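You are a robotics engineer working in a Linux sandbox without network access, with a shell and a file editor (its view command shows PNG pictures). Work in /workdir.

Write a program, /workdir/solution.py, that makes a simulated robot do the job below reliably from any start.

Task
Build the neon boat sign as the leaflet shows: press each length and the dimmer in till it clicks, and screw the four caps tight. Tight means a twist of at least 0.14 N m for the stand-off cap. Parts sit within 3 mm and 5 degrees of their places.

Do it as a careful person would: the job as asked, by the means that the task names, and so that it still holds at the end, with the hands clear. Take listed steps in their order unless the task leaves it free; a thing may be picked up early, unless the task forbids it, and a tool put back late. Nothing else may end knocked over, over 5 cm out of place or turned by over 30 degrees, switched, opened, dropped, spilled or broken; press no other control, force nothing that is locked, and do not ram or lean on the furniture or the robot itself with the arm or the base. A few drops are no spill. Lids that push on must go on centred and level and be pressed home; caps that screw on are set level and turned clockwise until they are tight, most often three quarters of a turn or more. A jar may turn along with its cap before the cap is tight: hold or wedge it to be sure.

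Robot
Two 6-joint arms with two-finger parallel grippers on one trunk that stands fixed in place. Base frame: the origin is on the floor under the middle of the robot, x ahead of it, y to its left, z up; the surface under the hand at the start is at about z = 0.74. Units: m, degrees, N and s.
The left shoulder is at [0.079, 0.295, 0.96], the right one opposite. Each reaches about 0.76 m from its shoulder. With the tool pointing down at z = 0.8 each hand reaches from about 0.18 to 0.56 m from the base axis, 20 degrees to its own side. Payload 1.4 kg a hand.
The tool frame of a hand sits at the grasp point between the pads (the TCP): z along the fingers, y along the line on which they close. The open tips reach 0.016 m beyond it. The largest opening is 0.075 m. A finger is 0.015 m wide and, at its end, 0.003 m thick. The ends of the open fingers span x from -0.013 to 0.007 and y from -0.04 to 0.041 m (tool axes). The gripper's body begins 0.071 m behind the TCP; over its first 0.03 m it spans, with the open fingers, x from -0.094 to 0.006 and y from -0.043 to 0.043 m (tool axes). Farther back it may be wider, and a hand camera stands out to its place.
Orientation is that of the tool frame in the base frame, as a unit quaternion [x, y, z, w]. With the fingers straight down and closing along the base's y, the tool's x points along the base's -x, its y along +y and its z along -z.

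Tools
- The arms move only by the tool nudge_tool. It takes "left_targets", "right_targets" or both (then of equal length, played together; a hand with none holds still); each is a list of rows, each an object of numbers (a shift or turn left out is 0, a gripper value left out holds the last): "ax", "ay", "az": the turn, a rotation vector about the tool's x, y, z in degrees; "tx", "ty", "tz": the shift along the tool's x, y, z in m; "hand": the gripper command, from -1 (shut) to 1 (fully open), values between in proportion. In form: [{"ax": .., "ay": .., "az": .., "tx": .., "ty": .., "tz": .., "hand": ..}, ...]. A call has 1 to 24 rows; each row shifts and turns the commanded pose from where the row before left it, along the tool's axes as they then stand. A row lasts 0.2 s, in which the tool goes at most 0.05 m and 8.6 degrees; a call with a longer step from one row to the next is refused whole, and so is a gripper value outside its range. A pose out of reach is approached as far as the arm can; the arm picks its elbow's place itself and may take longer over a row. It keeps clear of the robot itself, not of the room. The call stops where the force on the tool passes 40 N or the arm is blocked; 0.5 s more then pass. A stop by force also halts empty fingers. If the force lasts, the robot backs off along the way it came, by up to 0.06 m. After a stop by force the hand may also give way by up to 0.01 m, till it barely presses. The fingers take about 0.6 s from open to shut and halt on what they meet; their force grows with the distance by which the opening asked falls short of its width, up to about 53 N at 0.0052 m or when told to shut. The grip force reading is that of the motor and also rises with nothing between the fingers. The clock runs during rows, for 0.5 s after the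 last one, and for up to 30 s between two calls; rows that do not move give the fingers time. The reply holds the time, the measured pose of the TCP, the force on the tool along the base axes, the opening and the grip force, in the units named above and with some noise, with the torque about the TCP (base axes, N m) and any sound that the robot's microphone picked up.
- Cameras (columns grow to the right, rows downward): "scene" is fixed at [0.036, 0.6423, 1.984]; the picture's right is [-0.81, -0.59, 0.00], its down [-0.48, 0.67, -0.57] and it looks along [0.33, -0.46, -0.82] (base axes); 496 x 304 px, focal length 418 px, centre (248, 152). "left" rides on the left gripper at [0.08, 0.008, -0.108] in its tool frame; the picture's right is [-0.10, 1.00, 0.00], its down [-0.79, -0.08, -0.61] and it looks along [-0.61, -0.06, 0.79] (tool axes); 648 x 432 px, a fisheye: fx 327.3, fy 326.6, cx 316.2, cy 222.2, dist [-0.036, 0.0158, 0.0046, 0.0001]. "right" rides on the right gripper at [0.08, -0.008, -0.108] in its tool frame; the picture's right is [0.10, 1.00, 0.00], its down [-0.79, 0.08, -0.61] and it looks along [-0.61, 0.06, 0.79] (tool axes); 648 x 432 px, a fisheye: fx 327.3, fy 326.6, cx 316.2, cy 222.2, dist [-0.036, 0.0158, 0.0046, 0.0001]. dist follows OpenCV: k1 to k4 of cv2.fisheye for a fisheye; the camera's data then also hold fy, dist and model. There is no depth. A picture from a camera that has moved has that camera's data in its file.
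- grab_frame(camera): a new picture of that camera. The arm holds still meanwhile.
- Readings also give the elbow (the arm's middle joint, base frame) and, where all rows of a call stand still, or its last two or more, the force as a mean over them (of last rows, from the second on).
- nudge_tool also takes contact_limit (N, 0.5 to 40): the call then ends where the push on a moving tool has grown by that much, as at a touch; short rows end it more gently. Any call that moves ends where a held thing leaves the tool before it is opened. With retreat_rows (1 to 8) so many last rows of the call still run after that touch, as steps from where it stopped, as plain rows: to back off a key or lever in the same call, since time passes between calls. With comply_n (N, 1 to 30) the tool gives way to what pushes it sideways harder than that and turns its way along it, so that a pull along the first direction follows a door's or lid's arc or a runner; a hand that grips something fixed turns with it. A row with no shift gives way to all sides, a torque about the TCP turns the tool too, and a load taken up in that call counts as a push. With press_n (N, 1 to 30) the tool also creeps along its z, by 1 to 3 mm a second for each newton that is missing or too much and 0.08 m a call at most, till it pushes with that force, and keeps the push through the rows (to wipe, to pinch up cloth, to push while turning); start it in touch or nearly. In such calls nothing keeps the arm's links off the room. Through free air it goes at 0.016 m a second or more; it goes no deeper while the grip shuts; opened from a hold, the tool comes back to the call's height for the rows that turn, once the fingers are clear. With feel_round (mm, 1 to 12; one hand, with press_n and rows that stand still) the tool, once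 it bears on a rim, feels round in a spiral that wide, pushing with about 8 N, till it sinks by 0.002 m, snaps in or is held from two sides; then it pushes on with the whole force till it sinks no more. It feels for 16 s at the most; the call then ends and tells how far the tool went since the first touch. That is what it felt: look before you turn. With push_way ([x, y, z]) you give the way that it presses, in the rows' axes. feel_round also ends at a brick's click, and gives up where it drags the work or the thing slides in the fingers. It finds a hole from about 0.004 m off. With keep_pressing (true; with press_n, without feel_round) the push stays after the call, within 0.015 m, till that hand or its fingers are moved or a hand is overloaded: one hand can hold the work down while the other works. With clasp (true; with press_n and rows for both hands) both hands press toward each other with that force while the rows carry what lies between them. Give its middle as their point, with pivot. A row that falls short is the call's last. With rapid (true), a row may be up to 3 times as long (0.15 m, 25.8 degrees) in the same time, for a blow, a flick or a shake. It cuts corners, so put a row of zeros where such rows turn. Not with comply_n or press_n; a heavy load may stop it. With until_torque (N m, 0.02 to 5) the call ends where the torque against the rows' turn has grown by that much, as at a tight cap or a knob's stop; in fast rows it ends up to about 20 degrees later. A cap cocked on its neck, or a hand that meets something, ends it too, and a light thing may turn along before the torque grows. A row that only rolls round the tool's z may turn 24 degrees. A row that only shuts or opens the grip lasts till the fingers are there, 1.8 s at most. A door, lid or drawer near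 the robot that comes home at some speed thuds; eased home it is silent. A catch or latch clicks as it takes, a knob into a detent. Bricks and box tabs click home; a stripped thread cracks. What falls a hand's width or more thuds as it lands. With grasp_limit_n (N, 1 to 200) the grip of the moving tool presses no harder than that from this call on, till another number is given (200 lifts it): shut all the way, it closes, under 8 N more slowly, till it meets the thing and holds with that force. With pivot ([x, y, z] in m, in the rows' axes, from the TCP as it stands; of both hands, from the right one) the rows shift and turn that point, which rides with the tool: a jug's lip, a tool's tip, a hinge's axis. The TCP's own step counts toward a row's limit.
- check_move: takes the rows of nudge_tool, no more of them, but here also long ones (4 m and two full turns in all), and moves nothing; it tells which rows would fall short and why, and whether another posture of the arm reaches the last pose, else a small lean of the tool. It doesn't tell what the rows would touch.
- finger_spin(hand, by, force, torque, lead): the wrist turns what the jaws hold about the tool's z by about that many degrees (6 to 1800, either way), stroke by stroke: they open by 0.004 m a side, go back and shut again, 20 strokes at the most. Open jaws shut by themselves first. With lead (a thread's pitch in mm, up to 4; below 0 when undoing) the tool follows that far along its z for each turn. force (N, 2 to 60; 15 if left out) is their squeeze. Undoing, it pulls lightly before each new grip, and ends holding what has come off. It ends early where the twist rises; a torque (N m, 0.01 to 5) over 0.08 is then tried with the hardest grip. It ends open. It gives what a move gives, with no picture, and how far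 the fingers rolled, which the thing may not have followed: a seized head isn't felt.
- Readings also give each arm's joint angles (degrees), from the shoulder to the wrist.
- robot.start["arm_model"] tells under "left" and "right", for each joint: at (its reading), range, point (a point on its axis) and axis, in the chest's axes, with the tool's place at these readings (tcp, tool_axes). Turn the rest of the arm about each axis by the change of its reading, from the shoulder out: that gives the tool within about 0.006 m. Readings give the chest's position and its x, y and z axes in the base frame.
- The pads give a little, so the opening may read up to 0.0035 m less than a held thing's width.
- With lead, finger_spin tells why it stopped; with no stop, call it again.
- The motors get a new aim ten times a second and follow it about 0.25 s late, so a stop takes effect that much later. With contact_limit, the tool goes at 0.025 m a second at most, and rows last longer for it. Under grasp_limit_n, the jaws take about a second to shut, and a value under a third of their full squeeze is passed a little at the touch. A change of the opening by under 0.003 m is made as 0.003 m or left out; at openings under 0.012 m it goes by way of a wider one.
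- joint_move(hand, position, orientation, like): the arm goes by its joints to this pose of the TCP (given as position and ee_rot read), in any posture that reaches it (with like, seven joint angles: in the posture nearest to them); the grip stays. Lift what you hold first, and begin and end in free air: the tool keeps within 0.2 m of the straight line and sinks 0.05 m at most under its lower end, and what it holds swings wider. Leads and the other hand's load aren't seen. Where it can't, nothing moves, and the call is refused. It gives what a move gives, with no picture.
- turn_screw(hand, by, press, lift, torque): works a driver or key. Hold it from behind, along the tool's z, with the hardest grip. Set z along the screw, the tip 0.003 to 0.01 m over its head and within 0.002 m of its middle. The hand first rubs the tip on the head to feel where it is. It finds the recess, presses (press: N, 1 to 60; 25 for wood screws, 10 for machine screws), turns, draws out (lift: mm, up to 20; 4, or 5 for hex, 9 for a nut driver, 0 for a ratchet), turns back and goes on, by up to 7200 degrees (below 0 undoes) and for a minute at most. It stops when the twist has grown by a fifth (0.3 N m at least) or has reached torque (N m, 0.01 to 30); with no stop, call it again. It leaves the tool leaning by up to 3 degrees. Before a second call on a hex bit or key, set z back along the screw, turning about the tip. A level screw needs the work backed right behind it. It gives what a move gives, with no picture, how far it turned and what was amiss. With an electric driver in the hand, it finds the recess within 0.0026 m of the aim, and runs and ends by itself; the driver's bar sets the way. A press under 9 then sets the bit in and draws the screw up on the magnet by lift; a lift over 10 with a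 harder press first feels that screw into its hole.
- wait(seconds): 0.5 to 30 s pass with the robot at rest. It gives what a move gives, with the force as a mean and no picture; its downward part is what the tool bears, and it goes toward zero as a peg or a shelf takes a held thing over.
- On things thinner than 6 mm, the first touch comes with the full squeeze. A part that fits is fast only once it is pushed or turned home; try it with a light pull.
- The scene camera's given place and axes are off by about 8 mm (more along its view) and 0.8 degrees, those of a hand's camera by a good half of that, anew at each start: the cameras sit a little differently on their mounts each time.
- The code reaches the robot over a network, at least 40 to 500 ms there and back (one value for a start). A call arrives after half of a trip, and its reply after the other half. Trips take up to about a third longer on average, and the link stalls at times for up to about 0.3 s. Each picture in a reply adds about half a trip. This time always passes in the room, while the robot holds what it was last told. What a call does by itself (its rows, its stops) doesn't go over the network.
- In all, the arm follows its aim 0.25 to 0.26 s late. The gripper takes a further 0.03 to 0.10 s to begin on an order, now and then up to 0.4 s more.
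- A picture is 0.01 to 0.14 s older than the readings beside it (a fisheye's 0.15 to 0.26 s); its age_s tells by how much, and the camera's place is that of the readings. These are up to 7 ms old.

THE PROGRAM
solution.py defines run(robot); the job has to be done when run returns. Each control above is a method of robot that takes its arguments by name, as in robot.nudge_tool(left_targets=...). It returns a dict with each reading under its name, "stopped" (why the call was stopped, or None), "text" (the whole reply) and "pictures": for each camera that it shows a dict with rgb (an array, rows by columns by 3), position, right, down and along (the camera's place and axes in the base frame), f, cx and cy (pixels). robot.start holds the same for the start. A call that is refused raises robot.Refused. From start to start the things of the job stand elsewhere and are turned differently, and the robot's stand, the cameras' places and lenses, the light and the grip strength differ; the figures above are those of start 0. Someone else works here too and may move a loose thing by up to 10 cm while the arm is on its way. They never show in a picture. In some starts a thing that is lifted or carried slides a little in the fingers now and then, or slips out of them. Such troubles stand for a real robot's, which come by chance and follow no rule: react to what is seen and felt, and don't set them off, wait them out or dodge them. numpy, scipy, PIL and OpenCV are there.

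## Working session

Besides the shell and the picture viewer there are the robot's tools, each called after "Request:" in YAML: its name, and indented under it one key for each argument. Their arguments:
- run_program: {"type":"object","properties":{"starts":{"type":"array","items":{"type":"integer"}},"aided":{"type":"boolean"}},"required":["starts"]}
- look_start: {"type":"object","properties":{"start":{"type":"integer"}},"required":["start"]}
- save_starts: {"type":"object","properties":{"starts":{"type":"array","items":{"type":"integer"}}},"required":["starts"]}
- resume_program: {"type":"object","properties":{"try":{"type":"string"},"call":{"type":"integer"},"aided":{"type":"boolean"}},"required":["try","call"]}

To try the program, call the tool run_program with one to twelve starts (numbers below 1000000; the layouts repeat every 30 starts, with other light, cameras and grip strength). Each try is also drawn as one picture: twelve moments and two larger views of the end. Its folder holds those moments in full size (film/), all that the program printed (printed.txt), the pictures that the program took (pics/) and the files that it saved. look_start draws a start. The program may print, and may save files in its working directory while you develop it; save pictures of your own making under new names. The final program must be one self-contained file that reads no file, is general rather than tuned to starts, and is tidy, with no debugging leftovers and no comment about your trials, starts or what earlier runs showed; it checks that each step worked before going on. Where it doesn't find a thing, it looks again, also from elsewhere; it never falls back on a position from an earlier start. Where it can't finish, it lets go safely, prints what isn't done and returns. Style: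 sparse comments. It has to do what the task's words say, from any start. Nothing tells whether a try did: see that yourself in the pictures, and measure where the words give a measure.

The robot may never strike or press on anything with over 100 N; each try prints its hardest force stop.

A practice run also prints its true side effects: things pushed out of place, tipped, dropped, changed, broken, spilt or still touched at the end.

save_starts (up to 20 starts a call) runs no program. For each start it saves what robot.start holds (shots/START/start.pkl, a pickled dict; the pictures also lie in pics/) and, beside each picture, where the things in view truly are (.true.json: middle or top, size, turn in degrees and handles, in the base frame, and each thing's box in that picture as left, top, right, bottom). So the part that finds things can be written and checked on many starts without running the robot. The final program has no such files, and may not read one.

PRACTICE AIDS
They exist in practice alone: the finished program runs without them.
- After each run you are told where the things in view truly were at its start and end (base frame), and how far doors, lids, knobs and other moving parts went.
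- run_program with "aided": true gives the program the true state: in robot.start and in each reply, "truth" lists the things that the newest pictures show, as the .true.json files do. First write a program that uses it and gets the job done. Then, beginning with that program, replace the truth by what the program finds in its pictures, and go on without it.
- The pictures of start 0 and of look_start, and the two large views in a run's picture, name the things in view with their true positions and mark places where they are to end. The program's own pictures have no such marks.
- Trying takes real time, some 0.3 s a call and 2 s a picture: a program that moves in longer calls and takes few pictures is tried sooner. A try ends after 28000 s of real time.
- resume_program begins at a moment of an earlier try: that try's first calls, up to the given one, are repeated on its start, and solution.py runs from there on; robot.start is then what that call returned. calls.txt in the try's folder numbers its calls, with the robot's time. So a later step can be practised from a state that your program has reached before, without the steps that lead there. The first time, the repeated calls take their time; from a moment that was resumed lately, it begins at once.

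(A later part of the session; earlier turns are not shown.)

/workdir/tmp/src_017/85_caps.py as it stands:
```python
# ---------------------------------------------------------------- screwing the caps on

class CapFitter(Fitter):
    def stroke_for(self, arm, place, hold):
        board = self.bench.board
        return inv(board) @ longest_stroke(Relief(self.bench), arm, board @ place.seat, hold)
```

```bash
cd /workdir; cat src/50_bench.py src/70_hands.py
```

```text
# ---------------------------------------------------------------- the bench: what lies where, and where there is room


def hand_points():
    """Points along a finger's edges, and points on the rest of the hand."""
    front, back = FINGER_RINGS[:3, 1], FINGER_RINGS[:3, 2]
    rails = [*FINGER_RINGS[:3].swapaxes(0, 1), (2 * front + back) / 3, (front + 2 * back) / 3]
    edges = np.concatenate([resample(rail[i:i + 2], step) for rail in rails for i, step in ((0, 0.003), (1, 0.007))])
    body = [grid(np.linspace(-0.094, 0.008, 7), np.linspace(-0.045, 0.045, 6), (-0.071, -0.105)),
            grid(np.linspace(-0.052, 0.008, 4), (-0.04, 0.04), (-0.05,)),
            grid((-0.085, -0.005), (-0.04, 0.04), (-0.14, -0.2)),
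            grid((0.03, 0.05), (-0.01, 0.01), (-0.11,))]
    return edges, np.concatenate(body)


FINGER_POINTS, BODY_POINTS = hand_points()
CAMERA_POINTS = grid((-0.015, 0.015), (-0.015, 0.015), (-0.026, 0.002))
KNOB = turn(2, np.arange(0, 360, 30)) @ (0.009, 0, 0.022)


def fingers(opening):
    return np.concatenate([finger(FINGER_POINTS, side, opening) for side in (1, -1)])


def fixtures(place):
    """Footprints, in the part's frame, of the clips, stops or stud at a place."""
    shape = place.shape
    if shape.name == 'cap':
        return [grid((-0.003, 0.003), (-0.003, 0.003), (0,))]
    line, along = shape.line, tangents(shape.line)
    spots = [(line[0] - 0.002 * along[0], along[0], 0.001, 0.004), (line[-1] + 0.002 * along[-1], along[-1], 0.001, 0.004)]
    for clip in place.clips:
        way = along[norm(line[:, :2] - clip).argmin()]
        spots += [(np.r_[clip, 0] + side * (shape.width / 2 + 0.0018) * np.cross(UP, way), way, 0.004, 0.0012) for side in (1, -1)]
    return [at + grid((-long, long), (-wide, wide)) @ np.array([way, np.cross(UP, way)]) for at, way, long, wide in spots]


class Relief:
    """The heights of all that stands on the table, a millimetre to the cell."""

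    def __init__(self, bench, without=None):
        self.fine = cv2.resize(bench.clutter(), None, fx=3, fy=3, interpolation=cv2.INTER_NEAREST)
        layers = [(BOARD_Z, apply(bench.board, grid(*np.outer(BOARD_HALF, (-1, 1)), (0,))))]
        solids = [(t.pose, t.shape) for t in bench.things if t is not without]
        for place in bench.places:
            seat = bench.board @ place.seat
            layers += [(BOARD_Z + CLIP_HEIGHT, apply(seat, outline)) for outline in fixtures(place)]
            solids += [(seat, place.shape)] * (place.state != 'empty')
        for frame, shape in solids:
            rings = apply(frame, shape.rings)
            layers += [(rings[..., 2].max(), np.concatenate(pair)) for pair in zip(rings, rings[1:])]
            if shape.name == 'dimmer':
                layers.append((apply(frame, KNOB)[:, 2].max(), apply(frame, KNOB)))
        for top, outline in sorted(layers, key=lambda layer: layer[0]):
            cv2.fillConvexPoly(self.fine, cv2.convexHull(self.cells(outline)), float(top))
        self.fine = cv2.dilate(self.fine, np.ones((3, 3), np.uint8))
        self.coarse = cv2.dilate(self.fine, np.ones((19, 19), np.uint8))

    def cells(self, points):
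        cells = np.rint((points[..., :2] - (TABLE[:2, 3] - TABLE_HALF)) / MM + 1).astype(np.int32)
        return np.clip(cells, 0, np.array(self.fine.shape[::-1], np.int32) - 1)

    def room_below(self, layer, points):
        cells = self.cells(points)
        return (points[..., 2] - layer[cells[..., 1], cells[..., 0]]).min(-1)

    def clearance(self, arm, tools, opening):
        """How far the hand could sink from each pose; negative where it would touch something."""
        body = apply(tools, np.r_[BODY_POINTS, apply(arm.mount, CAMERA_POINTS)])
        tips = apply(tools, fingers(opening))
        return np.minimum(self.room_below(self.fine, tips), self.room_below(self.coarse, body) - 0.005)


class Bench:
    def __init__(self, calibration):
        self.calibration, self.places, self.things = calibration, make_places(), []
        self.cells = apply(TABLE, plane_points(TABLE_HALF, CELL))
        self.bare, self.open, self.pale = (np.zeros(self.cells.shape[:2], bool) for _ in range(3))

    @property
    def board(self):
        return self.calibration.board

    def off_board(self, points):
        return (abs(apply(inv(self.board), points)[..., :2]) - BOARD_HALF).max(-1)

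    def is_on_table(self, points):
        cells = np.rint((points[..., :2] - TABLE[:2, 3] + TABLE_HALF) / CELL).astype(int)
        table = (self.bare | self.near_things(0.015)) & (self.off_board(self.cells) > 0)
        return table[cells[..., 1].clip(0, len(table) - 1), cells[..., 0].clip(0, table.shape[1] - 1)].mean() > 0.95

    def near(self, things, radius):
        near = np.zeros(self.bare.shape, np.uint8)
        for thing in things:
            line = np.rint((apply(inv(TABLE) @ thing.pose, thing.shape.line)[:, :2] + TABLE_HALF) / CELL).astype(np.int32)
            cv2.polylines(near, [np.r_[line, line[-1:]]], False, 1, int((2 * radius + thing.shape.width) / CELL))
        return near > 0

    def near_things(self, radius, without=None):
        return self.near([thing for thing in self.things if thing is not without], radius)

    def remove(self, thing):
        self.bare |= self.near_things(0.008) & ~self.near_things(0.008, thing)
        self.open |= self.near_things(0.02) & ~self.near_things(0.02, thing)
        self.things.remove(thing)

    def forget(self, thing):
        self.bare &= ~self.near([thing], 0.003)
        self.things.remove(thing)

    def note(self, picture, stray=None):
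        """Takes in what a picture shows of the table and of the parts on it, and of a stray part on the board."""
        at, clear = top_view(picture, 0)
        bare, floor, pale = (sample(picture.mask(colour), at) * clear > 0.9 for colour in ('table', 'floor', 'grey'))
        self.bare, self.open, self.pale = self.bare | bare, self.open | bare | floor, self.pale | pale
        for thing in [t for t in self.things if is_gone(picture, t)]:
            self.remove(thing)
        found = find_parts(picture, list({p.shape: 0 for p in self.places}), self.off_board(self.cells) < 0.003)
        if stray and not any(t.shape.upright is stray and self.off_board(t.pose[:3, 3]) < 0.04 for t in found):
            placed = [Thing(p.shape, self.board @ p.seat) for p in self.places if p.state != 'empty' and tint(p.shape) == tint(stray)]
            found += find_parts(picture, [stray], (self.off_board(self.cells) > 0.03) | self.near(placed, 0.004), STRAY_Z)
        for new in found:
            same = [t for t in self.things if overlap(t, new)]
            if all(new.distance < t.distance + 0.03 for t in same):
                new.misfits = [place for t in same for place in t.misfits]
                self.things = [t for t in self.things if t not in same] + [new]

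    def clutter(self):
        """Heights for what is neither table nor part: small things are low, large ones may be tall."""
        unknown = np.uint8(~self.open & ~self.near_things(0.02) & (self.off_board(self.cells) > 0.035))
        unknown &= cv2.dilate(np.uint8(self.pale & ~self.open), disc(10))
        large = cv2.dilate(cv2.morphologyEx(unknown, cv2.MORPH_OPEN, disc(8)), disc(8)) & unknown & (self.cells[..., 0] > 0.55)
        return np.float32(TABLE_Z + 0.02 * cv2.morphologyEx(unknown, cv2.MORPH_OPEN, disc(1)) + 0.25 * large)

    def free_spots(self, shape, thing=None):
        """Poses on the table with room around the part, and a cost for those with little."""
        free = (self.bare | self.near_things(0.006)) & ~self.near_things(0.003, thing) & (self.off_board(self.cells) > 0)
        room = cv2.distanceTransform(cv2.morphologyEx(np.uint8(free), cv2.MORPH_CLOSE, disc(1)), cv2.DIST_L2, 3) * CELL
        cells = np.argwhere(room[::8, ::8] > 0.02)[:, ::-1] * 8
        yaws = [0] if shape.name == 'cap' else np.arange(0, 360, 30)
        at, yaw = np.repeat(cells * CELL - TABLE_HALF, len(yaws), 0), np.tile(yaws, len(cells))
        local = flat_pose(*at.T, 0, yaw)
        line = np.rint((apply(local, shape.line)[..., :2] + TABLE_HALF) / CELL).astype(int)
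        least = room[line[..., 1].clip(0, room.shape[0] - 1), line[..., 0].clip(0, room.shape[1] - 1)].min(1) - shape.width / 2
        keep = (least > (0.021 if shape is not shape.upright else 0.016)) & (local[:, 0, 3] + TABLE[0, 3] < 0.68)
        return TABLE @ local[keep], (0.05 - least[keep]).clip(0) ** 2 * 1200


def is_gone(picture, thing):
    at = picture.pixels(thing.pose, thing.shape.line[None] + 0.008 * UP)
    near = norm(thing.pose[:3, 3] - picture.camera[:3, 3]) < max(thing.distance + 0.05, 0.3)
    return near and (sample(cv2.erode(picture.mask('table'), disc(4)) * picture.clear, at) > 0.9).mean() > 0.4


def overlap(a, b):
    return norm(apply(a.pose, a.shape.line)[:, None] - apply(b.pose, b.shape.line)).min() < 0.011
# ---------------------------------------------------------------- getting about and looking

HOME = np.array([0.0, 5, 5, 75, 0, 0])
GAZE = unit(np.array([0, -0.2, 1]))  # toward the free part of a hand's picture
VIEW_ANGLES = grid(np.arange(-90, 91, 15), np.arange(-30, 46, 7.5), np.arange(-24, 25, 12))


class Cell:
    """Both arms at the bench."""

    def __init__(self, robot):
        self.robot, self.arms = robot, {hand: Arm(robot, hand) for hand in SIDE}
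        self.calibration = Calibration(self.arms)
        self.bench = Bench(self.calibration)
        self.busy, self.held, self.grasp, self.first_grasp = self.arms['left'], None, None, None
        self.board_in_doubt, self.misses, self.random = False, [], np.random.default_rng(0)

    def load(self, tools):
        return apply(tools @ inv(self.grasp), self.held.shape.points[::7])

    def route(self, arm, goal):
        """A joint path that keeps the hand and its load off the things on the table."""
        def room(q):
            tools = arm.tool_at(q)
            below = np.where(off_body(arm.hand, q) > 0.004, relief.clearance(arm, tools, arm.width), -1.0)
            return np.minimum(below, relief.room_below(relief.fine, self.load(tools))) if self.held else below

        relief = Relief(self.bench)
        ends = np.array([arm.q, goal])
        first, last = np.minimum(room(ends) - 0.004, 0.03)
        for drawn in sorted(grid(*[(0, 0.2, 0.5, 1)] * 2), key=sum):
            path = np.r_[ends[:1], ends + drawn[:, None] * (HOME - ends) * (0, 1, 1, 1, 1, 0), ends[1:]]
            legs = [room(np.linspace(a, b, int(abs(b - a).max() / 2) + 2)).min() for a, b in zip(path, path[1:])]
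            if legs[0] > first and legs[1] > min(max(first, last) + 0.03 * drawn.any(), 0.03) and legs[2] > last:
                break
        return [b for a, b in zip(path, path[1:]) if abs(b - a).max() > 0.01] or [goal]

    def park(self, arm):
        parked = HOME + (60 * SIDE[arm.hand], 0, 0, 0, 0, 0)
        if abs(arm.q - parked).max() > 5:
            arm.glide(self.route(arm, parked))

    def travel(self, arm, tools, opening=None):
        """Goes to the first of the poses and on through the others, with the other arm out of the way."""
        goals = arm.joints(np.array(tools))
        if np.isnan(goals).any():
            raise Trouble('a pose is out of reach')
        self.busy = arm
        for other in self.arms.values():
            if other is not arm:
                self.park(other)
        arm.glide([*self.route(arm, goals[0]), *goals[1:]], opening)

    def view(self, arm, point, distance, wish=(0, -10, 0), room=0.04, rate_eyes=None):
        """Takes a picture of a point, with the tool's heading, pitch and roll near those wished for."""
        point = np.array(point, float)
        away = point - arm_root(arm.hand)
        heading, pitch, roll = VIEW_ANGLES.T
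        rot = turn(2, np.degrees(np.arctan2(away[1], away[0])) + heading) @ turn(1, -pitch) @ turn(0, roll) @ DOWN @ arm.mount[:3, :3]
        eyes = point - distance * rot @ GAZE
        tools = pose(rot, eyes) @ inv(arm.mount)
        cost = strain(arm, tools, 0) + norm((VIEW_ANGLES - wish) / (45, 20, 20)) ** 2 + (rate_eyes(eyes) if rate_eyes else 0)
        cost[clearances(Relief(self.bench), arm, tools, WIDE_OPEN, np.isfinite(cost)) < room] = np.inf
        if not np.isfinite(cost.min()):
            return None
        self.travel(arm, [tools[cost.argmin()]], None if self.held else WIDE_OPEN)
        return arm.look()

    def nearest_arm(self, point):
        return self.arms['left' if point[1] > 0 else 'right']

    def survey(self):
        """Looks over the table, and calibrates each camera on its fingers and each arm on the board."""
        pictures = []
        for arm in self.arms.values():
            side = SIDE[arm.hand]
            spots = ((0.36, 0.55), (0.6, 0.55), (0.6, 0.27), (0.33, 0.25), (0.3, 0), (0.47, 0))
            own = [p for p in (self.view(arm, (x, side * y, TABLE_Z), 0.37) for x, y in spots) if p]
            self.find_mount(arm, own)
            self.calibrate(arm, own)
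            pictures += own
        for picture in pictures:
            picture.place(self.arms[picture.hand].tool_at(picture.q))
            self.bench.note(picture)

    def find_mount(self, arm, pictures):
        """Finds the camera on the hand; if the fingers do not stand out, it looks at them over more of the table."""
        for x, y in grid((0.55, 0.45, 0.65), (0.45, 0.3, 0.6)):
            mount = fit_mount(arm.hand, pictures) if pictures else None
            if mount is not None:
                arm.mount = mount
                for picture in pictures:
                    picture.set_mount(mount)
                return
            pictures += filter(None, [self.view(arm, (x, SIDE[arm.hand] * y, TABLE_Z), 0.2)])
        raise Trouble('the %s camera does not show the fingers' % arm.hand)

    def add_board_view(self, picture):
        """Finds the board near where it is expected, or else anywhere."""
        picture.place(self.arms[picture.hand].tool_at(picture.q))
        fit = self.calibration.views and find_board_near(picture, self.bench.places, [self.bench.board])
        fit = fit or search_board(picture, self.bench.places)
        if fit:
            self.calibration.add(picture, fit)
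        return bool(fit)

    def board_views(self, arm):
        for heading, x, y in grid((0, 40), (0.45, 0.38, 0.52), (-0.05, -0.18, 0.08)):
            picture = self.view(arm, (x, y, TABLE_Z), 0.34, (SIDE[arm.hand] * heading, -10, 0))
            if picture:
                yield picture
        raise Trouble('the board is nowhere to be seen')

    def find_board_again(self, arm):
        for picture in self.board_views(arm):
            fit = search_board(picture, self.bench.places)
            closer = fit and self.view(arm, fit.pose[:3, 3], 0.25)
            fit = closer and find_board_near(closer, self.bench.places, [fit.pose])
            if fit:
                self.calibration.move_board(fit.pose)
                self.board_in_doubt = False
                self.bench.note(picture)
                return

    def calibrate(self, arm, pictures):
        side = SIDE[arm.hand]
        if not sum(self.add_board_view(p) for p in pictures[:-4:-1]):
            any(map(self.add_board_view, self.board_views(arm)))
        wishes = (((0, 0), (-50, 0, 0)), ((0.05, 0.05), (0, 25, 20)), ((0.03, -0.07), (0, 20, -20)),
                  ((-0.06, -0.04), (50, -10, 0)), ((-0.05, 0.07), (0, -15, 0)), ((0.02, 0.08), (70, 5, 0)))
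        for (x, y), wish in wishes:
            picture = self.view(arm, self.bench.board[:3, 3] + (x, side * y, 0), 0.22, wish)
            if picture:
                self.add_board_view(picture)
```

```bash
cd /workdir; cat src/80_work.py
```

```text
# ---------------------------------------------------------------- picking and placing

GRIP_FORCE = 45
IN_GRIP = (0.0012, 0.0008, 0.0012, 1.5, 1.5, 2.5)
SLID, CAP_SLID = (0.006, 0.004, 0.006, 10, 10, 5), (0.003, 0.003, 0.003, 3, 3, 1)


def way_out(tool):
    """Upward along the plane of the pads."""
    closing = tool[:3, 1]
    return unit(UP - closing * closing[2])


def fingertips(arm):
    return apply(arm.tool, (0, 0, 0.014))


def least_share(thing):
    """How much of a loose part's outline has to show."""
    return 0.5 if thing.shape.name == 'cap' else 0.55 if is_raised(thing.pose) else 0.7


class Handler(Cell):
    """Moves loose parts about."""

    def widest_opening(self, arm, tool, least):
        relief = Relief(self.bench)
        room = relief.clearance(arm, tool, least)
        for extra in (0.012, 0.008, 0.004):
            if all(relief.clearance(arm, tool, least + e) >= min(room, 0.001) for e in np.arange(0.002, extra + 0.003, 0.002)):
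                return least + extra
        return least

    def confirm(self, thing, picture, fit):
        """Brings a part's pose up to date; if the fit does not show it, the part has to be found anew."""
        log('  spot',picture.number,thing.shape.name,fit.count,'%.2f'%fit.share,'sd %.1f'%(1000*np.sqrt(np.trace(fit.covariance[:2,:2]))),untwist(inv(thing.pose)@fit.pose)*S6) #dbg
        raised = is_raised(thing.pose)
        if fit.share < least_share(thing) or np.sqrt(np.trace(fit.covariance[:2, :2])) > (0.01 if raised else 0.0065):
            self.misses.append(thing.pose[:3, 3])
            self.bench.forget(thing)
            self.bench.note(picture)
            raise Trouble('the %s does not lie where it was seen' % thing.shape.name)
        thing.pose, thing.distance = settled(fit.pose), norm(fit.pose[:3, 3] - picture.camera[:3, 3])

    def find_foot(self, thing, contrary):
        """Looks at a length on its side from beside it, to tell its sharp-edged foot from its rounded top."""
        def rate_eyes(eyes):
            x, y, z = apply(inv(thing.pose), eyes).T
            return ((np.degrees(np.arctan2(abs(y), z)) - 43) / 6) ** 2 + (x / 0.12) ** 2

        middle = thing.pose[:3, 3]
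        views = (self.view(self.nearest_arm(middle), middle, distance, room=0.02, rate_eyes=rate_eyes)
                 for distance in max(0.13 + thing.shape.radius, 0.18) + np.array([0, 0.04, 0.09]))
        picture = next(filter(None, views), None)
        if picture:
            facing = apply(inv(thing.pose), picture.camera[:3, 3])[1] > 0
            _, (_, toward), (_, away) = fit_resting(picture, thing.shape, thing.pose @ pose(turn(2, 0 if facing else 180)), WIDE)
            log('  FOOT',picture.number,'eye',apply(inv(thing.pose),picture.camera[:3,3])*1000,[round(float(f.misfit*f.visible),1) for f in (toward,away)],contrary) #dbg
            fit = toward if shows_crease(picture, thing.shape, toward.pose) != contrary else away
            fit.share = max(toward.share, away.share)
            self.confirm(thing, picture, fit)
        thing.foot_known = True

    def overlook(self, arm, thing, tool):
        """Looks at a part from a little behind a pose of the hand; gives the picture and the part's pose as this arm sees it."""
        expected = thing.pose
        overlooks = np.r_[tool @ pose(None, np.outer((0.09, 0.07, 0.05), -UP)), [shifted(tool, HOVER * UP)]]
        self.travel(arm, [overlooks[np.isfinite(strain(arm, overlooks, 0)).argmax()]], WIDE_OPEN)
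        picture = arm.look()
        ways = fit_resting(picture, thing.shape, expected, WIDE)
        log('  ways',[round(float(f.misfit*f.visible),1) for _,f in ways]) #dbg
        shape, fit = likeliest(ways)
        self.confirm(thing, picture, fit)
        if shape is not thing.shape:
            thing.shape, thing.foot_known = shape, False
            raise Trouble('the %s rests on another side than expected' % shape.name)
        lies = pose(expected[:3, :3], fit.pose[:3, 3]) if shape.name == 'cap' else ways[shape is not shape.upright][1].pose
        thing.pose = settled(lies)
        return picture, lies

    def approach(self, move):
        """Brings the hand to just over a part, by two pictures; gives the part's pose as this arm sees it."""
        arm, thing, shape, planned = move.arm, move.thing, move.thing.shape, move.thing.pose
        first, lies = self.overlook(arm, thing, planned @ move.hold)
        if norm(apply(planned, shape.line) - apply(thing.pose, shape.line)).max() > 0.012:
            raise Trouble('the %s has moved' % shape.name)
        tool = lies @ move.hold
        opening = move.opening and self.widest_opening(arm, thing.pose @ move.hold, move.opening)
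        way = way_out(tool)
        arm.glide(arm.joints(np.array([shifted(tool, 0.04 * way), arm.near(tool, 0.02 * way)])), opening)
        if is_raised(lies):
            fit = fit_shape([first, arm.look()], shape, lies, (0.006, 0.006, 0.006, 5, 5, 3), (12, 8, 5, 3))
        else:
            fit = fit_shape([arm.look()], shape, lies, (0.003, 0.003, 0.0015, 0.3, 0.3, 2), (8, 5, 3))
        log('  close',fit.count,'%.2f'%fit.share,untwist(inv(lies)@fit.pose)*S6,'open',opening,'z %.1f'%(1000*(fit.pose[2,3]-TABLE_Z))) #dbg
        if fit.share < 0.75 * least_share(thing):
            raise Trouble('the %s has moved' % shape.name)
        return fit.pose

    def roll_over(self, move):
        """Draws the shut fingertips across a length on its side, which tips it onto its foot."""
        arm, thing = move.arm, move.thing
        lies = self.approach(move)
        touch = lies @ move.hold
        arm.settle(arm.raised(touch, 0.006), arm.aiming_weights([fingertips(arm)]), 2)
        arm.sink_to(touch, 0.008)
        log('  touch miss',apply(inv(lies),arm.tool[:3,3])*1000-move.hold[:3,3]*1000,'F',arm.force) #dbg
        ending = shifted(touch, lies[:3, :3] @ DRAG)
        arm.glide(arm.joints(blend(shifted(touch, -0.008 * UP), shifted(ending, -0.005 * UP), 6)))
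        log('  drag miss',apply(inv(lies),arm.tool[:3,3])*1000-move.hold[:3,3]*1000,'F',arm.force) #dbg
        self.bench.remove(thing)
        thing = Thing(thing.shape.upright, thing.pose @ pose(None, (0, 0.012, 0)))
        self.bench.things.append(thing)
        arm.glide(arm.joints(np.array([shifted(ending, lies[:3, 1] * 0.004 + 0.02 * UP), shifted(ending, HOVER * UP)])))
        self.overlook(arm, thing, shifted(touch, lies[:3, 1] * 0.006))
        log('  ROLLED') #dbg

    def take(self, move):
        arm, thing = move.arm, move.thing
        tool = self.approach(move) @ move.hold
        arm.ease(tool)
        arm.settle(tool, tries=3)
        log('  grip miss',arm.miss(tool)*S6) #dbg
        if norm(arm.miss(tool)[:3]) > (0.009 if is_raised(thing.pose) else 0.006):
            raise Trouble('the fingers do not get round the %s' % thing.shape.name)
        along_pads = untwist(inv(tool) @ arm.tool) * (1, 0, 1, 0, 1, 0)
        self.grasp = self.first_grasp = move.squared @ twist(along_pads)
        arm.grip(0, grasp_limit_n=GRIP_FORCE)
        if not self.fills_grip(arm, thing.shape):
            raise Trouble('the fingers have missed the %s' % thing.shape.name)
        self.bench.remove(thing)
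        self.held = thing
        arm.glide(arm.joints(np.array([shifted(arm.tool, HOVER * UP)])))
        self.check_hold(arm, arm.look())

    def fills_grip(self, arm, shape):
        return max(shape.width - 0.011, 0.003) < arm.width < shape.width + 0.004

    def check_hold(self, arm, picture):
        """Finds how the part sits in the fingers; gives its pose and its shape as squashed by them."""
        def attempt(scale, spreads, reaches):
            shape = held.squashed(self.grasp, scale)
            return fit_shape([picture], shape, arm.tool @ inv(self.first_grasp), spreads, reaches,
                             apply(self.grasp, (0, 0, 0.012)), arm.tool @ inv(self.grasp)), shape

        def doubt(attempted):
            return 4 * attempted[0].misfit * attempted[0].visible + attempted[0].surprise

        held = self.held.shape
        if not self.fills_grip(arm, held):
            raise Trouble('the %s has slipped out' % held.name)
        squash = (arm.width + 0.0008) / held.width
        scales = (1,) if held.name == 'cap' else (1, 0.96, 0.92) if squash > 0.85 else squash + np.array([0, -0.04, 0.04])
        wide = CAP_SLID if held.name == 'cap' else SLID
        SHOTS[-1].update(held=held.name,grasp=self.grasp,first=self.first_grasp,side=held is not held.upright) #dbg
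        best = min((attempt(s, IN_GRIP, r) for s in scales for r in ((4, 3, 3), (10, 6, 4, 3, 3))), key=doubt)
        slid = min((attempt(s, wide, (18, 14, 10, 6, 4, 3, 3)) for s in scales), key=doubt)
        log('  hold',picture.number,'w %.1f'%(arm.width*1000),best[0].count,'%.2f %.2f'%(best[0].share,slid[0].share),'doubt %.0f %.0f'%(doubt(best),doubt(slid)),untwist(self.first_grasp@inv(arm.tool)@best[0].pose)*S6) #dbg
        better = slid[0].share > max(best[0].share + 0.08, 0.65 * (held.name == 'cap')) or best[0].surprise > 40
        if better and doubt(slid) < doubt(best) - 40:
            log('  SLID',untwist(self.first_grasp@inv(arm.tool)@slid[0].pose)*S6) #dbg
            best, self.first_grasp = slid, inv(slid[0].pose) @ arm.tool
        self.grasp = inv(best[0].pose) @ arm.tool
        return best[0].pose, best[1]

    def back_out(self, arm):
        tool, way = arm.tool, way_out(arm.tool)
        arm.ease(shifted(tool, 0.008 * way))
        arm.glide(arm.joints(np.array([shifted(tool, 0.016 * way), shifted(tool, 0.016 * way + 0.026 * UP)])))

    def let_go(self, arm, opening):
        self.held = None
        arm.grip(opening)
        self.back_out(arm)

    def put(self, arm, spot):
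        thing = self.held
        tool = spot @ set_down(thing.shape, self.grasp)
        self.travel(arm, [shifted(tool, HOVER * UP), arm.near(tool, 0.016 * UP)])
        self.check_hold(arm, arm.look())
        tool = spot @ set_down(thing.shape, self.grasp)
        arm.ease(shifted(tool, -0.006 * UP))
        log('  put miss',arm.miss(tool)*S6,'F',arm.force) #dbg
        if arm.miss(tool)[2] < -0.008:
            raise Trouble('something is in the way of the %s' % thing.shape.name)
        lies = arm.tool @ inv(self.grasp)
        thing.pose, thing.distance = flat_pose(*lies[:2, 3], TABLE_Z, yaw_of(lies)), 0.6
        self.bench.things.append(thing)
        self.let_go(arm, thing.shape.width + 0.012)

    def set_aside(self, arm):
        """Puts what the hand holds on a free spot of the table."""
        shape = self.held.shape
        spots, crowded = self.bench.free_spots(shape)
        tools = spots @ set_down(shape, self.grasp)
        cost = crowded + strain(arm, tools) + 3 * norm(tools[:, :3, 3] - arm.tool[:3, 3]) + self.random.random(len(tools)) / 2
        best = np.argsort(cost)[:min(np.isfinite(cost).sum(), 300)]
        best = best[Relief(self.bench).clearance(arm, shifted(tools[best], 0.004 * UP), shape.width + 0.012) > 0]
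        if not len(best):
            raise Trouble('there is no room for the %s' % shape.name)
        self.put(arm, spots[best[0]])


# ---------------------------------------------------------------- fitting parts to the board

PRESSES = (13, 19, 26, 34)
ENTRY = 0.007  # how far over its seat a part meets the clips' lead-ins
ON_TOP, IN_CLIPS = 0.008, 0.004  # and how far over it the part rests on the clips, and between them
NUDGES = (0, -0.0017, 0.0017, -0.0032, 0.0032)


def key_points(place):
    """Where a part has to go in: at its ends and its clips."""
    return np.r_[place.shape.line[[0, -1]], np.c_[place.clips, np.zeros(len(place.clips))]]


def line_of_sight(arm, board):
    """The way from the camera to the fingertips, in the board's axes, for each metre over the ground."""
    ray = (fingertips(arm) - apply(arm.tool, arm.mount[:3, 3])) @ board[:3, :3]
    return ray / norm(ray[:2])


class Fitter(Handler):
    def sight(self, arm, board):
        """Finds the held part and the board in one picture; gives the board's pose as this arm sees it."""
        picture = arm.look()
        held = [self.check_hold(arm, picture)] if self.held else []
        SHOTS[-1].update(board=board,states=[p.state for p in self.bench.places]) #dbg
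        fit = fit_board(picture, self.bench.places, board, (0.004, 0.004, 0.003, 1, 1, 1), (8, 5, 3, 3), held)
        log('  board',picture.number,fit.count,'%.2f'%fit.share,untwist(inv(board)@fit.pose)*S6,'sd',np.sqrt(np.diag(fit.covariance))[:3]*1000) #dbg
        if fit.share < 0.5:
            self.board_in_doubt = True
            raise Trouble('the board is not where it was')
        return fit.pose

    def come_over(self, arm, tool, height, opening=None):
        """Goes to this far over a pose on the board, and notes if the board has shifted."""
        board = self.bench.board
        self.travel(arm, [shifted(board @ tool, HOVER * UP), arm.raised(shifted(board @ tool, ENTRY * UP), height - ENTRY)], opening)
        seen = self.sight(arm, board)
        if norm((seen @ tool - board @ tool)[:2, 3]) > 0.003:
            log('  BOARD SHIFTED') #dbg
            self.calibration.move_board(seen)
        return seen

    def hover(self, arm, seat):
        """The pose from which the shoulder lowers the held part into the lead-ins, just clear of the clips."""
        entry = shifted(seat @ self.grasp, ENTRY * UP)
        lowest = apply(arm.raised(entry, 0.01) @ inv(self.grasp), self.held.shape.points)[:, 2].min()
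        return arm.raised(entry, 0.01 + seat[2, 3] - SEAT_HEIGHT + CLIP_HEIGHT + 0.005 - lowest)

    def line_up(self, arm, place, board, seat):
        weights = arm.aiming_weights(apply(arm.tool @ inv(self.grasp), key_points(place)))
        arm.settle(self.hover(arm, board @ seat), weights, 2.5, 2)
        board = self.sight(arm, board)
        arm.settle(self.hover(arm, board @ seat), weights, 1.5, 5)
        log('  hover miss',arm.miss(self.hover(arm, board@seat))*S6,'worst %.1f'%abs(weights@arm.miss(self.hover(arm, board@seat))).max()) #dbg
        return board

    def gauge(self, arm, place, board, seat):
        """Looks how far the held part's ends and clip points are from their places; gives the board's pose too."""
        points = key_points(place)
        if arm.clicked:
            return board, 0 * points
        board = self.sight(arm, board)
        off = apply(inv(board) @ arm.tool @ inv(self.grasp), points) - apply(seat, points)
        log('  off',off.T.ravel()*1000,'F',arm.force,true_of(self.robot,place.shape.name)) #dbg
        return board, off

    def press(self, arm):
        """Presses harder and harder till the click, then eases off."""
        rest = arm.aim
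        try:
            for force in PRESSES:
                if not arm.push(fingertips(arm), force) or arm.clicked:
                    break
        except Trouble:
            pass
        arm.jump(rest)

    def bring(self, arm, place):
        """Carries the held part over its place; gives the board's pose, and the part's pose on the board."""
        cost, seat, short = (a[0] for a in rate_seats(self.bench, Relief(self.bench), arm, place, self.grasp[None]))
        if not np.isfinite(cost):
            raise Trouble('the %s cannot be seated from this grip' % place.shape.name)
        seat, arm.sound = inv(self.bench.board) @ seat, ''
        return self.come_over(arm, seat @ self.grasp, 0.023), seat, short

    def leave(self, arm, place, board):
        place.state, place.part, place.turned = 'seated' if arm.clicked else 'loose', self.held, 0
        self.let_go(arm, self.widest_opening(arm, self.bench.board @ inv(board) @ arm.tool, place.shape.width + 0.006))
        log('  end',self.robot.time) #dbg

    def seat(self, arm, places):
        """Lowers the held part into the first place that it fits, and presses it in."""
        place, nudges = places[0], [0, *NUDGES]
        board, seat, short = self.bring(arm, place)
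        for attempt, nudge in enumerate(nudges):
            ray = line_of_sight(arm, board)
            aimed = shifted(seat, nudge * ray * (1, 1, 0))
            board = self.line_up(arm, place, board, aimed)
            if place.shape.name == 'wave' and arm.width < 0.009 and len(places) > 1:  # it fills the grip only over its own place
                log('  WRONG TWIN') #dbg
                self.held.misfits.append(place)
                return self.seat(arm, places[1:])
            arm.sink_to(board @ seat @ self.grasp, -0.003)
            board, off = self.gauge(arm, place, board, seat)
            if not arm.clicked and off[:, 2].mean() < max(0.007, short + 0.0025):
                self.press(arm)
                log('  PRESSED',place.shape.name,arm.clicked,'short %.1f'%(short*1000)) #dbg
                board, off = self.gauge(arm, place, board, seat)
            if off[:, 2].max() < 0.006:
                return self.leave(arm, place, board)
            if attempt == 0:  # heights and distances along the line of sight err together
                nudges[1] = np.clip((off[:, 2].mean() - ON_TOP) / ray[2], -0.003, 0.003)
            arm.sink_to(self.hover(arm, board @ aimed), 0)
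        raise Trouble('the %s does not go into its place' % place.shape.name)

    def press_from_above(self, place):
        """Presses a part that lies loose between its clips with the fingertips; if it will not click, it is to be taken out."""
        for opening, frame in ways_to_press(place):
            holds, cost = pokes(opening)
            tools, relief = self.bench.board @ place.seat @ frame @ holds, Relief(self.bench)
            costs = {arm: cost + rate(relief, arm, shifted(tools, MM * UP), opening) for arm in self.arms.values()}
            move = cheapest(Move('press', c.min(), arm, None, place.seat @ frame @ holds[c.argmin()])
                            for arm, c in ((a, c + weakness(a, tools, np.isfinite(c))) for a, c in costs.items()))
            if not move:
                continue
            arm, touch = move.arm, shifted(move.hold, IN_CLIPS * UP)
            log('TOP',place.shape.name,arm.hand,opening,frame[:2,3]*1000,'cost %.1f'%move.cost,'tilt %.0f'%angle_between(touch[:3,2],-UP),'t',self.robot.time,'call',self.robot.count) #dbg
            board, arm.sound = self.come_over(arm, touch, 0.016, opening), ''
            arm.settle(arm.raised(board @ touch, 0.007), arm.aiming_weights([fingertips(arm)]), 2)
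            arm.sink_to(board @ touch, 0.005)
            log('  touch',(apply(inv(board),arm.tool[:3,3])-move.hold[:3,3])*1000,'F',arm.force) #dbg
            if not arm.clicked:
                self.press(arm)
            if arm.clicked:
                place.state = 'seated'
            log('  PRESSED',place.shape.name,arm.clicked) #dbg
            arm.glide(arm.joints(np.array([arm.raised(arm.tool, 0.015), shifted(arm.tool, HOVER * UP)])))
            if arm.clicked:
                return
        place.state, lies = 'empty', shifted(self.bench.board @ place.seat, IN_CLIPS * UP)
        self.bench.things.append(Thing(place.shape, lies, misfits=[*place.part.misfits, place]))
        raise Trouble('the %s does not click' % place.shape.name)
```

```bash
cd /workdir; cat src/85_caps.py src/90_job.py; cat dev/harness.py dev/plantest.py dev/build.py
```

```text
# ---------------------------------------------------------------- screwing the caps tight

CAP_OPENING = 0.034
CAP_LIFT = 0.02  # takes the fingers over the cap and its neighbours
CAP_GRIP = 34  # so light that the fingers slip before a thread suffers
TIGHT = 0.17  # N m
STROKE_STEP = 7.5
LEAST_TURN, MOST_TURN = 500, 1700  # degrees that a cap takes from its stud's tip to tight
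CAP_NUDGES = np.array([(-0.5, 0), (-0.5, 0), (-1.7, 0), (0.7, 0), (-0.5, 1), (-0.5, -1), (-2.9, 0), (1.9, 0),
                       (-1.7, -1.2), (0.7, 1.2), (-1.7, 1.2), (0.7, -1.2)]) * MM  # along and across the line of sight
ABOUT_CAP = np.diag(1 / np.r_[0.003, 0.003, 0.0025, np.radians([2, 2, 6])])


def longest_stroke(relief, arm, seat, hold):
    """A cap's poses along the longest clockwise turn that the hand can give it from this grip."""
    caps = seat @ pose(turn(2, -np.arange(0, 720, STROKE_STEP)))
    free = rate(relief, arm, caps @ hold, CAP_OPENING) < 3
    run = max(np.split(np.arange(len(free)), np.flatnonzero(~free)), key=len)[1:]
    return caps[run[max(len(run) - 20, 0) // 2:][:20]]


class CapFitter(Fitter):
    def set_on_stud(self, arm, place):
        """Lowers the held cap at one spot after another, till it drops over its stud."""
        board, seat, _ = self.bring(arm, place)
        for along, across in CAP_NUDGES:
            ray = line_of_sight(arm, board)
            aimed = shifted(seat, along * ray * (1, 1, 0) + across * np.cross(UP, ray))
            board = self.line_up(arm, place, board, aimed)
            arm.sink_to(board @ seat @ self.grasp, 0.001)
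            board, (off, *_) = self.gauge(arm, place, board, seat)
            log('  along %.1f across %.1f z %.1f slope %.2f'%(off[:2]@ray[:2]*1000,off@np.cross(UP,ray)*1000,off[2]*1000,ray[2])) #dbg
            if off[2] < STUD.height - 0.0027 and norm(off[:2]) < 0.006:
                return self.leave(arm, place, board)
            farther = np.clip((STUD.height - off[2]) / ray[2], -0.004, 0.004)  # it rests on the stud's tip, which tells its distance
            self.grasp = self.first_grasp = inv(shifted(arm.tool @ inv(self.grasp), farther * board[:3, :3] @ ray)) @ arm.tool
            arm.sink_to(self.hover(arm, board @ aimed), 0)
        raise Trouble('the cap does not go onto its stud')

    def choose_stroke(self, place):
        """An arm, and its poses on the board for a long stroke; a different one at each try."""
        relief, board, options = Relief(self.bench), self.bench.board, []
        for arm, (pitch, hold) in itertools.product(self.arms.values(), zip(PITCHES, grasps_for(place.shape).tools)):
            tools = longest_stroke(relief, arm, board @ place.seat, hold) @ hold
            if len(tools) > 3:
                options.append((40 / (len(tools) - 1) + (pitch / 45) ** 2 + strain(arm, tools).mean() / 2, arm, inv(board) @ tools))
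        if not options:
            raise Trouble('a cap is out of reach')
        _, arm, tools = sorted(options, key=lambda option: option[0])[place.tries % min(len(options), 3)]
        place.tries += 1
        return arm, tools

    def grip_cap(self, arm, place, tool):
        """Comes down around a cap that sits on its stud, and grips it."""
        arm.settle(arm.raised(tool, CAP_LIFT), ABOUT_CAP, 0.7, 3)
        arm.sink_to(tool, 0)
        miss=arm.miss(tool) #dbg
        arm.settle(tool, ABOUT_CAP, 1, 2)
        log('  cap miss',miss[:3]*1000,arm.miss(tool)[:3]*1000) #dbg
        if norm(arm.miss(tool)[:3]) > 0.007:
            raise Trouble('the fingers do not get round the cap')
        arm.grip(0, grasp_limit_n=CAP_GRIP)
        if arm.width < 0.01:
            place.state, self.last_seen = 'empty', tool[:3, 3]
        if abs(arm.width - place.shape.width) > 0.003:
            raise Trouble('the fingers have missed the cap')

    def stroke(self, arm, axis, degrees):
        """Turns the gripped cap clockwise; gives how far it went, and whether the twist stopped it."""
        start, resisted = arm.tool, False
        spins = pose(turn(2, -np.arange(0, degrees + 1, STROKE_STEP)[1:]), -0.003 * UP)
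        path = arm.joints(axis @ spins @ inv(axis) @ start)
        try:
            arm.glide(path[np.cumprod(~np.isnan(path[:, 0]), dtype=bool)], until_torque=TIGHT)
        except Trouble as stop:
            resisted = 'torque' in str(stop)
            if not resisted:
                raise
        return -yaw_of(arm.tool @ inv(start)), resisted

    def screw_tight(self, place):
        """Turns a cap stroke by stroke, till it resists the twist twice in a row."""
        arm, tools = self.choose_stroke(place)
        opening = min(self.widest_opening(arm, self.bench.board @ tool, CAP_OPENING) for tool in tools[::2])
        log('CAP',arm.hand,place.seat[:2,3],'stroke',(len(tools)-1)*STROKE_STEP,'tilt %.0f'%angle_between(tools[0,:3,2],-UP),'open',opening,'t',self.robot.time,'call',self.robot.count) #dbg
        board, resisted_before = self.come_over(arm, tools[0], CAP_LIFT, opening), False
        while True:
            hh=cap_height(self,board,place) #dbg
            self.grip_cap(arm, place, board @ tools[0])
            turned, resisted = self.stroke(arm, board @ place.seat, (len(tools) - 1) * STROKE_STEP)
            log('  stroke',round(turned),resisted,'sum %.0f'%place.turned,hh,'w %.1f'%(arm.width*1000),'M',arm.reply[arm.hand+'_moment'],'board',board[:2,3]*1000,'%.1f'%yaw_of(board),'t',self.robot.time) #dbg
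            place.turned += turned
            arm.grip(opening)
            if (resisted and resisted_before and turned < 35) or place.turned > MOST_TURN:
                break
            done, resisted_before = tools[:max(round(turned / STROKE_STEP), 1)], resisted
            back = np.r_[[shifted(arm.tool, CAP_LIFT * part * UP) for part in (0.5, 1)], shifted(board @ done[:0:-2], CAP_LIFT * UP)]
            back = arm.joints(np.r_[back, [arm.raised(board @ tools[0], CAP_LIFT)]])
            arm.glide(back[~np.isnan(back[:, 0])])
            board = self.sight(arm, board)
        probe(self,arm,board,place,tools,opening) #dbg
        self.back_out(arm)
        self.calibration.move_board(board)
        if not resisted or place.turned < LEAST_TURN * (place.tries < 3):
            place.turned = min(place.turned, LEAST_TURN)
            raise Trouble('the cap does not screw tight')
        place.state = 'seated'
# ---------------------------------------------------------------- the job

TRIES = 7  # setbacks allowed for each part
MISHAPS = (Trouble, ValueError)


class Lost(Trouble):
    """No more of a kind of part can be found or reached."""


class Job(CapFitter):
    def __init__(self, robot):
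        super().__init__(robot)
        self.last_seen, self.move, self.failed = self.bench.board[:3, 3], None, []

    def choices(self, places):
        """Pairs of a loose part and a place for it: parts on the board first, then the most promising, then the closest."""
        def rank(pair):
            thing, place = pair
            misses = sum(norm(at - thing.pose[:3, 3]) < 0.02 for at in self.misses)
            return (misses - is_raised(thing.pose) * 1.6 + thing.misfits.count(place) - len(thing.misfits) / 2
                    + norm(thing.pose[:3, 3] - (self.bench.board @ place.seat)[:3, 3]) / 4)

        pairs = [(thing, place) for thing in self.bench.things for place in places if thing.shape.upright is place.shape]
        return [pair for pair in sorted(pairs, key=rank) if rank(pair) < 2.9]

    def plan(self, places):
        for thing, place in self.choices(places):
            self.last_seen = thing.pose[:3, 3]
            if thing.shape is not place.shape and not thing.foot_known:
                self.find_foot(thing, sum(move.kind == 'roll' for move in self.failed) in (2, 4))
            move = Planner(self.bench, list(self.arms.values()), thing, place, self.failed).best()
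            if move:
                return move, place
        return None

    def search(self, places):
        """Looks for a part that can be taken: from all sides where one was last seen, then all over the table."""
        last = self.last_seen[:2]
        spots = sorted(grid((0.28, 0.46, 0.64), np.arange(-0.63, 0.64, 0.18)), key=lambda spot: norm(spot - last))
        looks = [(last, h) for h in (0, 60, -60)] + [(spot, h) for h in (0, 50) for spot in spots]
        for spot, heading in looks:
            picture = self.view(self.nearest_arm(spot), (*spot, TABLE_Z + 0.01), 0.25, (heading, -10, 0))
            if picture:
                self.bench.note(picture, places[0].shape)
                log('  search',picture.number,spot,[(t.shape.name,t.pose[:3,3]) for t in self.bench.things if t.shape.upright is places[0].shape],true_of(self.robot,places[0].shape.name)) #dbg
                planned = self.plan(places)
                if planned:
                    return planned
        raise Lost('no %s can be found within reach' % places[0].shape.name)

    def advance(self, places):
        """One move toward filling one of these like places."""
        for place in places:
            if place.state == 'loose':
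                return self.screw_tight(place) if place.shape.name == 'cap' else self.press_from_above(place)
        move, place = self.plan(places) or self.search(places)
        self.move = move
        log('MOVE',place.shape.name,move.arm.hand,'cost %.1f'%move.cost,move.kind,None if move.spot is None else move.spot[:2,3],'from',move.thing.pose[:3,3],'to',place.seat[:2,3],'hold',move.hold[:3,3]*1000,'tilt %.0f'%angle_between(move.hold[:3,2],-UP),'t',self.robot.time,'call',self.robot.count) #dbg
        if move.kind == 'roll':
            return self.roll_over(move)
        self.take(move)
        if move.kind == 'carry':
            self.put(move.arm, move.spot)
        elif place.shape.name == 'cap':
            self.set_on_stud(move.arm, place)
        else:
            self.seat(move.arm, [place] + [p for p in places if p is not place and p not in move.thing.misfits])

    def clear_hand(self, arm):
        if self.held and not self.fills_grip(arm, self.held.shape):
            self.last_seen, self.held = (arm.tool @ inv(self.grasp))[:3, 3], None
        if Relief(self.bench).clearance(arm, arm.tool, arm.width) < 0.02:
            self.back_out(arm) if self.held else self.let_go(arm, arm.width + 0.008)
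        if self.board_in_doubt:
            self.find_board_again(arm)
        if self.held:
            self.set_aside(arm)

    def recover(self):
        """Gets the hand empty and clear after a setback."""
        for _ in range(3):
            with contextlib.suppress(*MISHAPS):
                return self.clear_hand(self.busy)
        with contextlib.suppress(*MISHAPS):
            self.let_go(self.busy, self.busy.width + 0.012)

    def fill(self, places):
        """Works at a step of the leaflet till its places are filled, or it has failed too often."""
        self.failed, self.misses, setbacks = [], [], 0
        while setbacks < TRIES * len(places) and (unfilled := [place for place in places if place.state != 'seated']):
            self.move = None
            try:
                self.advance(unfilled)
                setbacks += 0.25
            except Lost as lost:
                log('LOST',lost) #dbg
                return
            except MISHAPS as trouble:
                log('TROUBLE',trouble,'' if isinstance(trouble,Trouble) else traceback.format_exc()) #dbg
                setbacks += 1
                self.failed += [self.move] if self.move else []
                self.recover()

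    def inspect(self):
        """Looks over the board; a place that is seen to be bare has to be filled again."""
        places, counts = self.bench.places, 0
        for arm, x in itertools.product(self.arms.values(), (-0.05, 0.05)):
            picture = self.view(arm, self.bench.board[:3, 3] + (x, 0.06 * SIDE[arm.hand], 0), 0.27)
            fit = picture and fit_board(picture, places, self.bench.board, (0.004,) * 3 + (1,) * 3, (8, 5, 3, 3))
            if fit and fit.share > 0.5:
                counts = counts + np.array([coverage(picture, p.shape, fit.pose @ p.seat) for p in places])
        log('INSPECT',np.transpose(counts)) #dbg
        for place, (shown, coloured) in zip(places, counts + np.zeros((len(places), 2))):
            if place.state == 'seated' and shown > 15 and coloured < 0.15 * shown:
                place.state = 'empty'

    def build(self):
        self.survey()
        for _ in range(2):
            for _, step in itertools.groupby(self.bench.places, lambda place: place.shape):
                self.fill(list(step))
            self.inspect()
            if all(place.state == 'seated' for place in self.bench.places):
                return


def run(robot):
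    job = Job(robot)
    try:
        job.build()
    except MISHAPS as trouble:
        print('Stopped:', trouble)
        job.recover()
    for arm in job.arms.values():
        with contextlib.suppress(*MISHAPS):
            job.park(arm)
    undone = [place.shape.name for place in job.bench.places if place.state != 'seated']
    print('Not done: ' + ', '.join(undone) if undone else 'The sign is built.')
import pickle,os,time,traceback,re
np.set_printoptions(precision=2,suppress=True,linewidth=200)
LOG=open('log.txt','w');SHOTS=[];LAST=[];CALLS=[]
S6=np.array([1000,1000,1000,57.3,57.3,57.3])
def log(*a): print(*a,file=LOG,flush=True)
class Spy:
    def __init__(s,robot,count=0): s._r=robot;s.start=robot.start;s.Refused=robot.Refused;s.count=count;s.truth=robot.start.get('truth');s.time=robot.start.get('time_s',0)
    def __getattr__(s,name):
        f=getattr(s._r,name)
        def call(**k):
            try: r=f(**k)
            except s.Refused as e: log('  REFUSED',name,str(e)[:300]);raise
            s.count+=1;s.time=r.get('time_s',s.time)
            if r.get('pictures'): s.truth=r.get('truth')
            CALLS.append((s.count,name,k,{a:b for a,b in r.items() if a not in('pictures','truth')}))
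            extra=[l for l in r['text'].splitlines() if not re.match(r'(time_s|left_|right_|chest|right joints|left joints|stops so far)',l)]
            if extra and name!='grab_frame': log('  #%d %s: %s'%(s.count,name,' | '.join(extra)[:400]))
            return r
        return call
_look=Arm.look
def look(arm):
    p=_look(arm);p.number=len(SHOTS);LAST[:]=[p]
    SHOTS.append(dict(call=arm.robot.count,hand=arm.hand,q=p.q,tool=p.tool,mount=p.mount,gain=arm.gain,width=arm.width,truth=arm.robot.truth,force=arm.force));return p
Arm.look=look
class _P(pickle.Pickler):
    def persistent_id(s,o):
        if isinstance(o,Spy): return 'robot'
        if isinstance(o,type) and globals().get(o.__name__) is o and o.__module__==Arm.__module__: return 'class '+o.__name__
def checkpoint(w,tag,*more):
    with open('ck_%s.pkl'%tag,'wb') as f: _P(f).dump((w.robot.count,w,more))
    log('checkpoint',tag,'call',w.robot.count,'t',w.robot.time)
def restore(robot,path):
    spy=Spy(robot) if robot else None
    class U(pickle.Unpickler):
        def persistent_load(s,i): return spy if i=='robot' else globals()[i[6:]]
    count,w,more=U(open(path,'rb')).load()
    if spy: spy.count=count
    return (w,*more)
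def true_of(robot,name):
    t=robot.truth;t=t['things'] if isinstance(t,dict) else t or []
    return [(x['centre'],x['yaw'],x.get('tilt')) for x in t if name in x['name']]
def guarded(f):
    def run(robot):
        pickle.dump({k:v for k,v in robot.start.items() if k!='pictures'},open('start.pkl','wb'))
        try: f(robot)
        except Exception: s=traceback.format_exc();log(s);print(s[-600:])
        finally: pickle.dump((SHOTS,CALLS),open('calls.pkl','wb'))
    return run
def cap_height(job,board,place):
    p=LAST[0];g=board@place.seat;f=fit_shape([p],place.shape,g,(.0002,.0002,.004,1,1,1),(8,5,3,3))
    return 'pic %d h %.1f (%.2f)'%(p.number,1000*(inv(g)@f.pose)[2,3],f.share)
def probe(*a): pass
def groups(job):
    out={}
    for p in job.bench.places: out.setdefault(p.shape,[]).append(p)
    return list(out.values())
exec(open('/workdir/dev/load.py').read());exec(open('/workdir/dev/truth.py').read())
class R: pass
def setup(s,seed=0):
    r=R();r.start=pickle.load(open(f'/workdir/shots/{s}/start.pkl','rb'))
    arms={h:Arm(r,h) for h in SIDE};cal=Calibration(arms);th=things(s);b=[t for t in th if 'board' in t['name']][0]
    cal.board=flat_pose(*b['centre'][:2],BOARD_Z,b['yaw']);bench=Bench(cal);rng=np.random.default_rng(s+seed)
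    sh={p.shape.name:p.shape for p in bench.places}
    for t in th:
        n=t['name'].replace('neon ','')
        if n not in sh: continue
        k=sh[n];yaw=t['yaw']+(90 if n in('mast','dimmer') else 0)
        if t['tilt']>45: k=k.on_side;pass
        mid=(k.points.max(0)+k.points.min(0))/2*[1,1,0]
        bench.things.append(Thing(k,flat_pose(*t['centre'][:2],TABLE_Z,yaw)@pose(None,-mid),.3))
    c=bench.cells;near=min(apply(t.pose,t.shape.points)[:,0].min() for t in bench.things)-.015
    near=min(near,apply(cal.board,grid((-.18,.18),(-.135,.135),(0,)))[:,0].min()-.02)
    leaf=(c[...,0]>b['centre'][0]+.24)&(abs(c[...,1]-b['centre'][1]-.03)<.17)&~bench.near_things(.03)
    bench.bare=(c[...,0]>near)&(abs(c[...,1]-b['centre'][1])<.62)&~leaf;bench.open=~leaf;bench.pale=leaf
    while sum(t.shape.name=='cap' for t in bench.things)<4:
        p=np.array([rng.uniform(near+.03,.72),rng.uniform(-.65,-.1),TABLE_Z])
        if norm(p[:2]-[.06,-.3])<.69 and bench.off_board(p)>.03 and min(norm(apply(t.pose,t.shape.line)-p).min() for t in bench.things)>.04 and not(p[0]>b['centre'][0]+.2 and abs(p[1]-b['centre'][1]-.03)<.2):
            bench.things.append(Thing(sh['cap'],pose(None,p),.3))
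    return bench,list(arms.values())
if __name__=='__main__':
  for s in map(int,sys.argv[1:]):
    bench,arms=setup(s);out=[];t0=time.time();n=0
    for place in bench.places:
        th=[t for t in bench.things if t.shape.upright is place.shape]
        th=min(th,key=lambda t:norm(t.pose[:3,3]-(bench.board@place.seat)[:3,3]));o=''
        for k in range(6):
            pl=Planner(bench,arms,th,place);m=pl.best();n+=1
            if m is None: o+='NONE' if any(np.isfinite(c).any() for c in pl.seat_costs.values()) else 'NOSEAT';break
            h=m.arm.hand[0]
            if m.kind=='seat' and place.shape.name=='cap':
                o+='%s%.0f:%d'%(h,m.cost,7.5*len(longest_stroke(pl.relief,m.arm,bench.board@place.seat,m.hold))-7.5);break
            if m.kind=='seat':
                c,seat,short=rate_seats(bench,pl.relief,m.arm,place,m.hold[None]);lean=angle_between(seat[0,:3,2],UP)
                o+='%s%.0f'%(h,m.cost)+('s'*int(short[0]>0))+('/%.0f'%lean if lean>1 else '');break
            o+=h+('R' if m.kind=='roll' else 'M')+('%.0f'%m.cost if m.cost>9 else '')+'>';th.pose=th.pose@pose(None,(0,.012,0)) if m.kind=='roll' else m.spot
            if m.kind=='roll': th.shape=th.shape.upright
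        else: o+='LOOP'
        bench.things.remove(th);place.state='seated';out.append(place.shape.name[:4]+':'+o)
    print(s,n,'%.0fs'%(time.time()-t0),' '.join(out),flush=True)
import sys,glob
s='\n\n'.join(open(f).read().rstrip()+'\n' for f in sorted(glob.glob('/workdir/src/*.py')))
if not sys.argv[1:]: s=''.join(l for l in s.splitlines(True) if not l.rstrip().endswith('#dbg'))
for f in sys.argv[1:]: s+='\n\n'+open(f).read()
open('/workdir/solution.py','w').write(s);compile(s,'s','exec');print(len(s.splitlines()),'lines')
```

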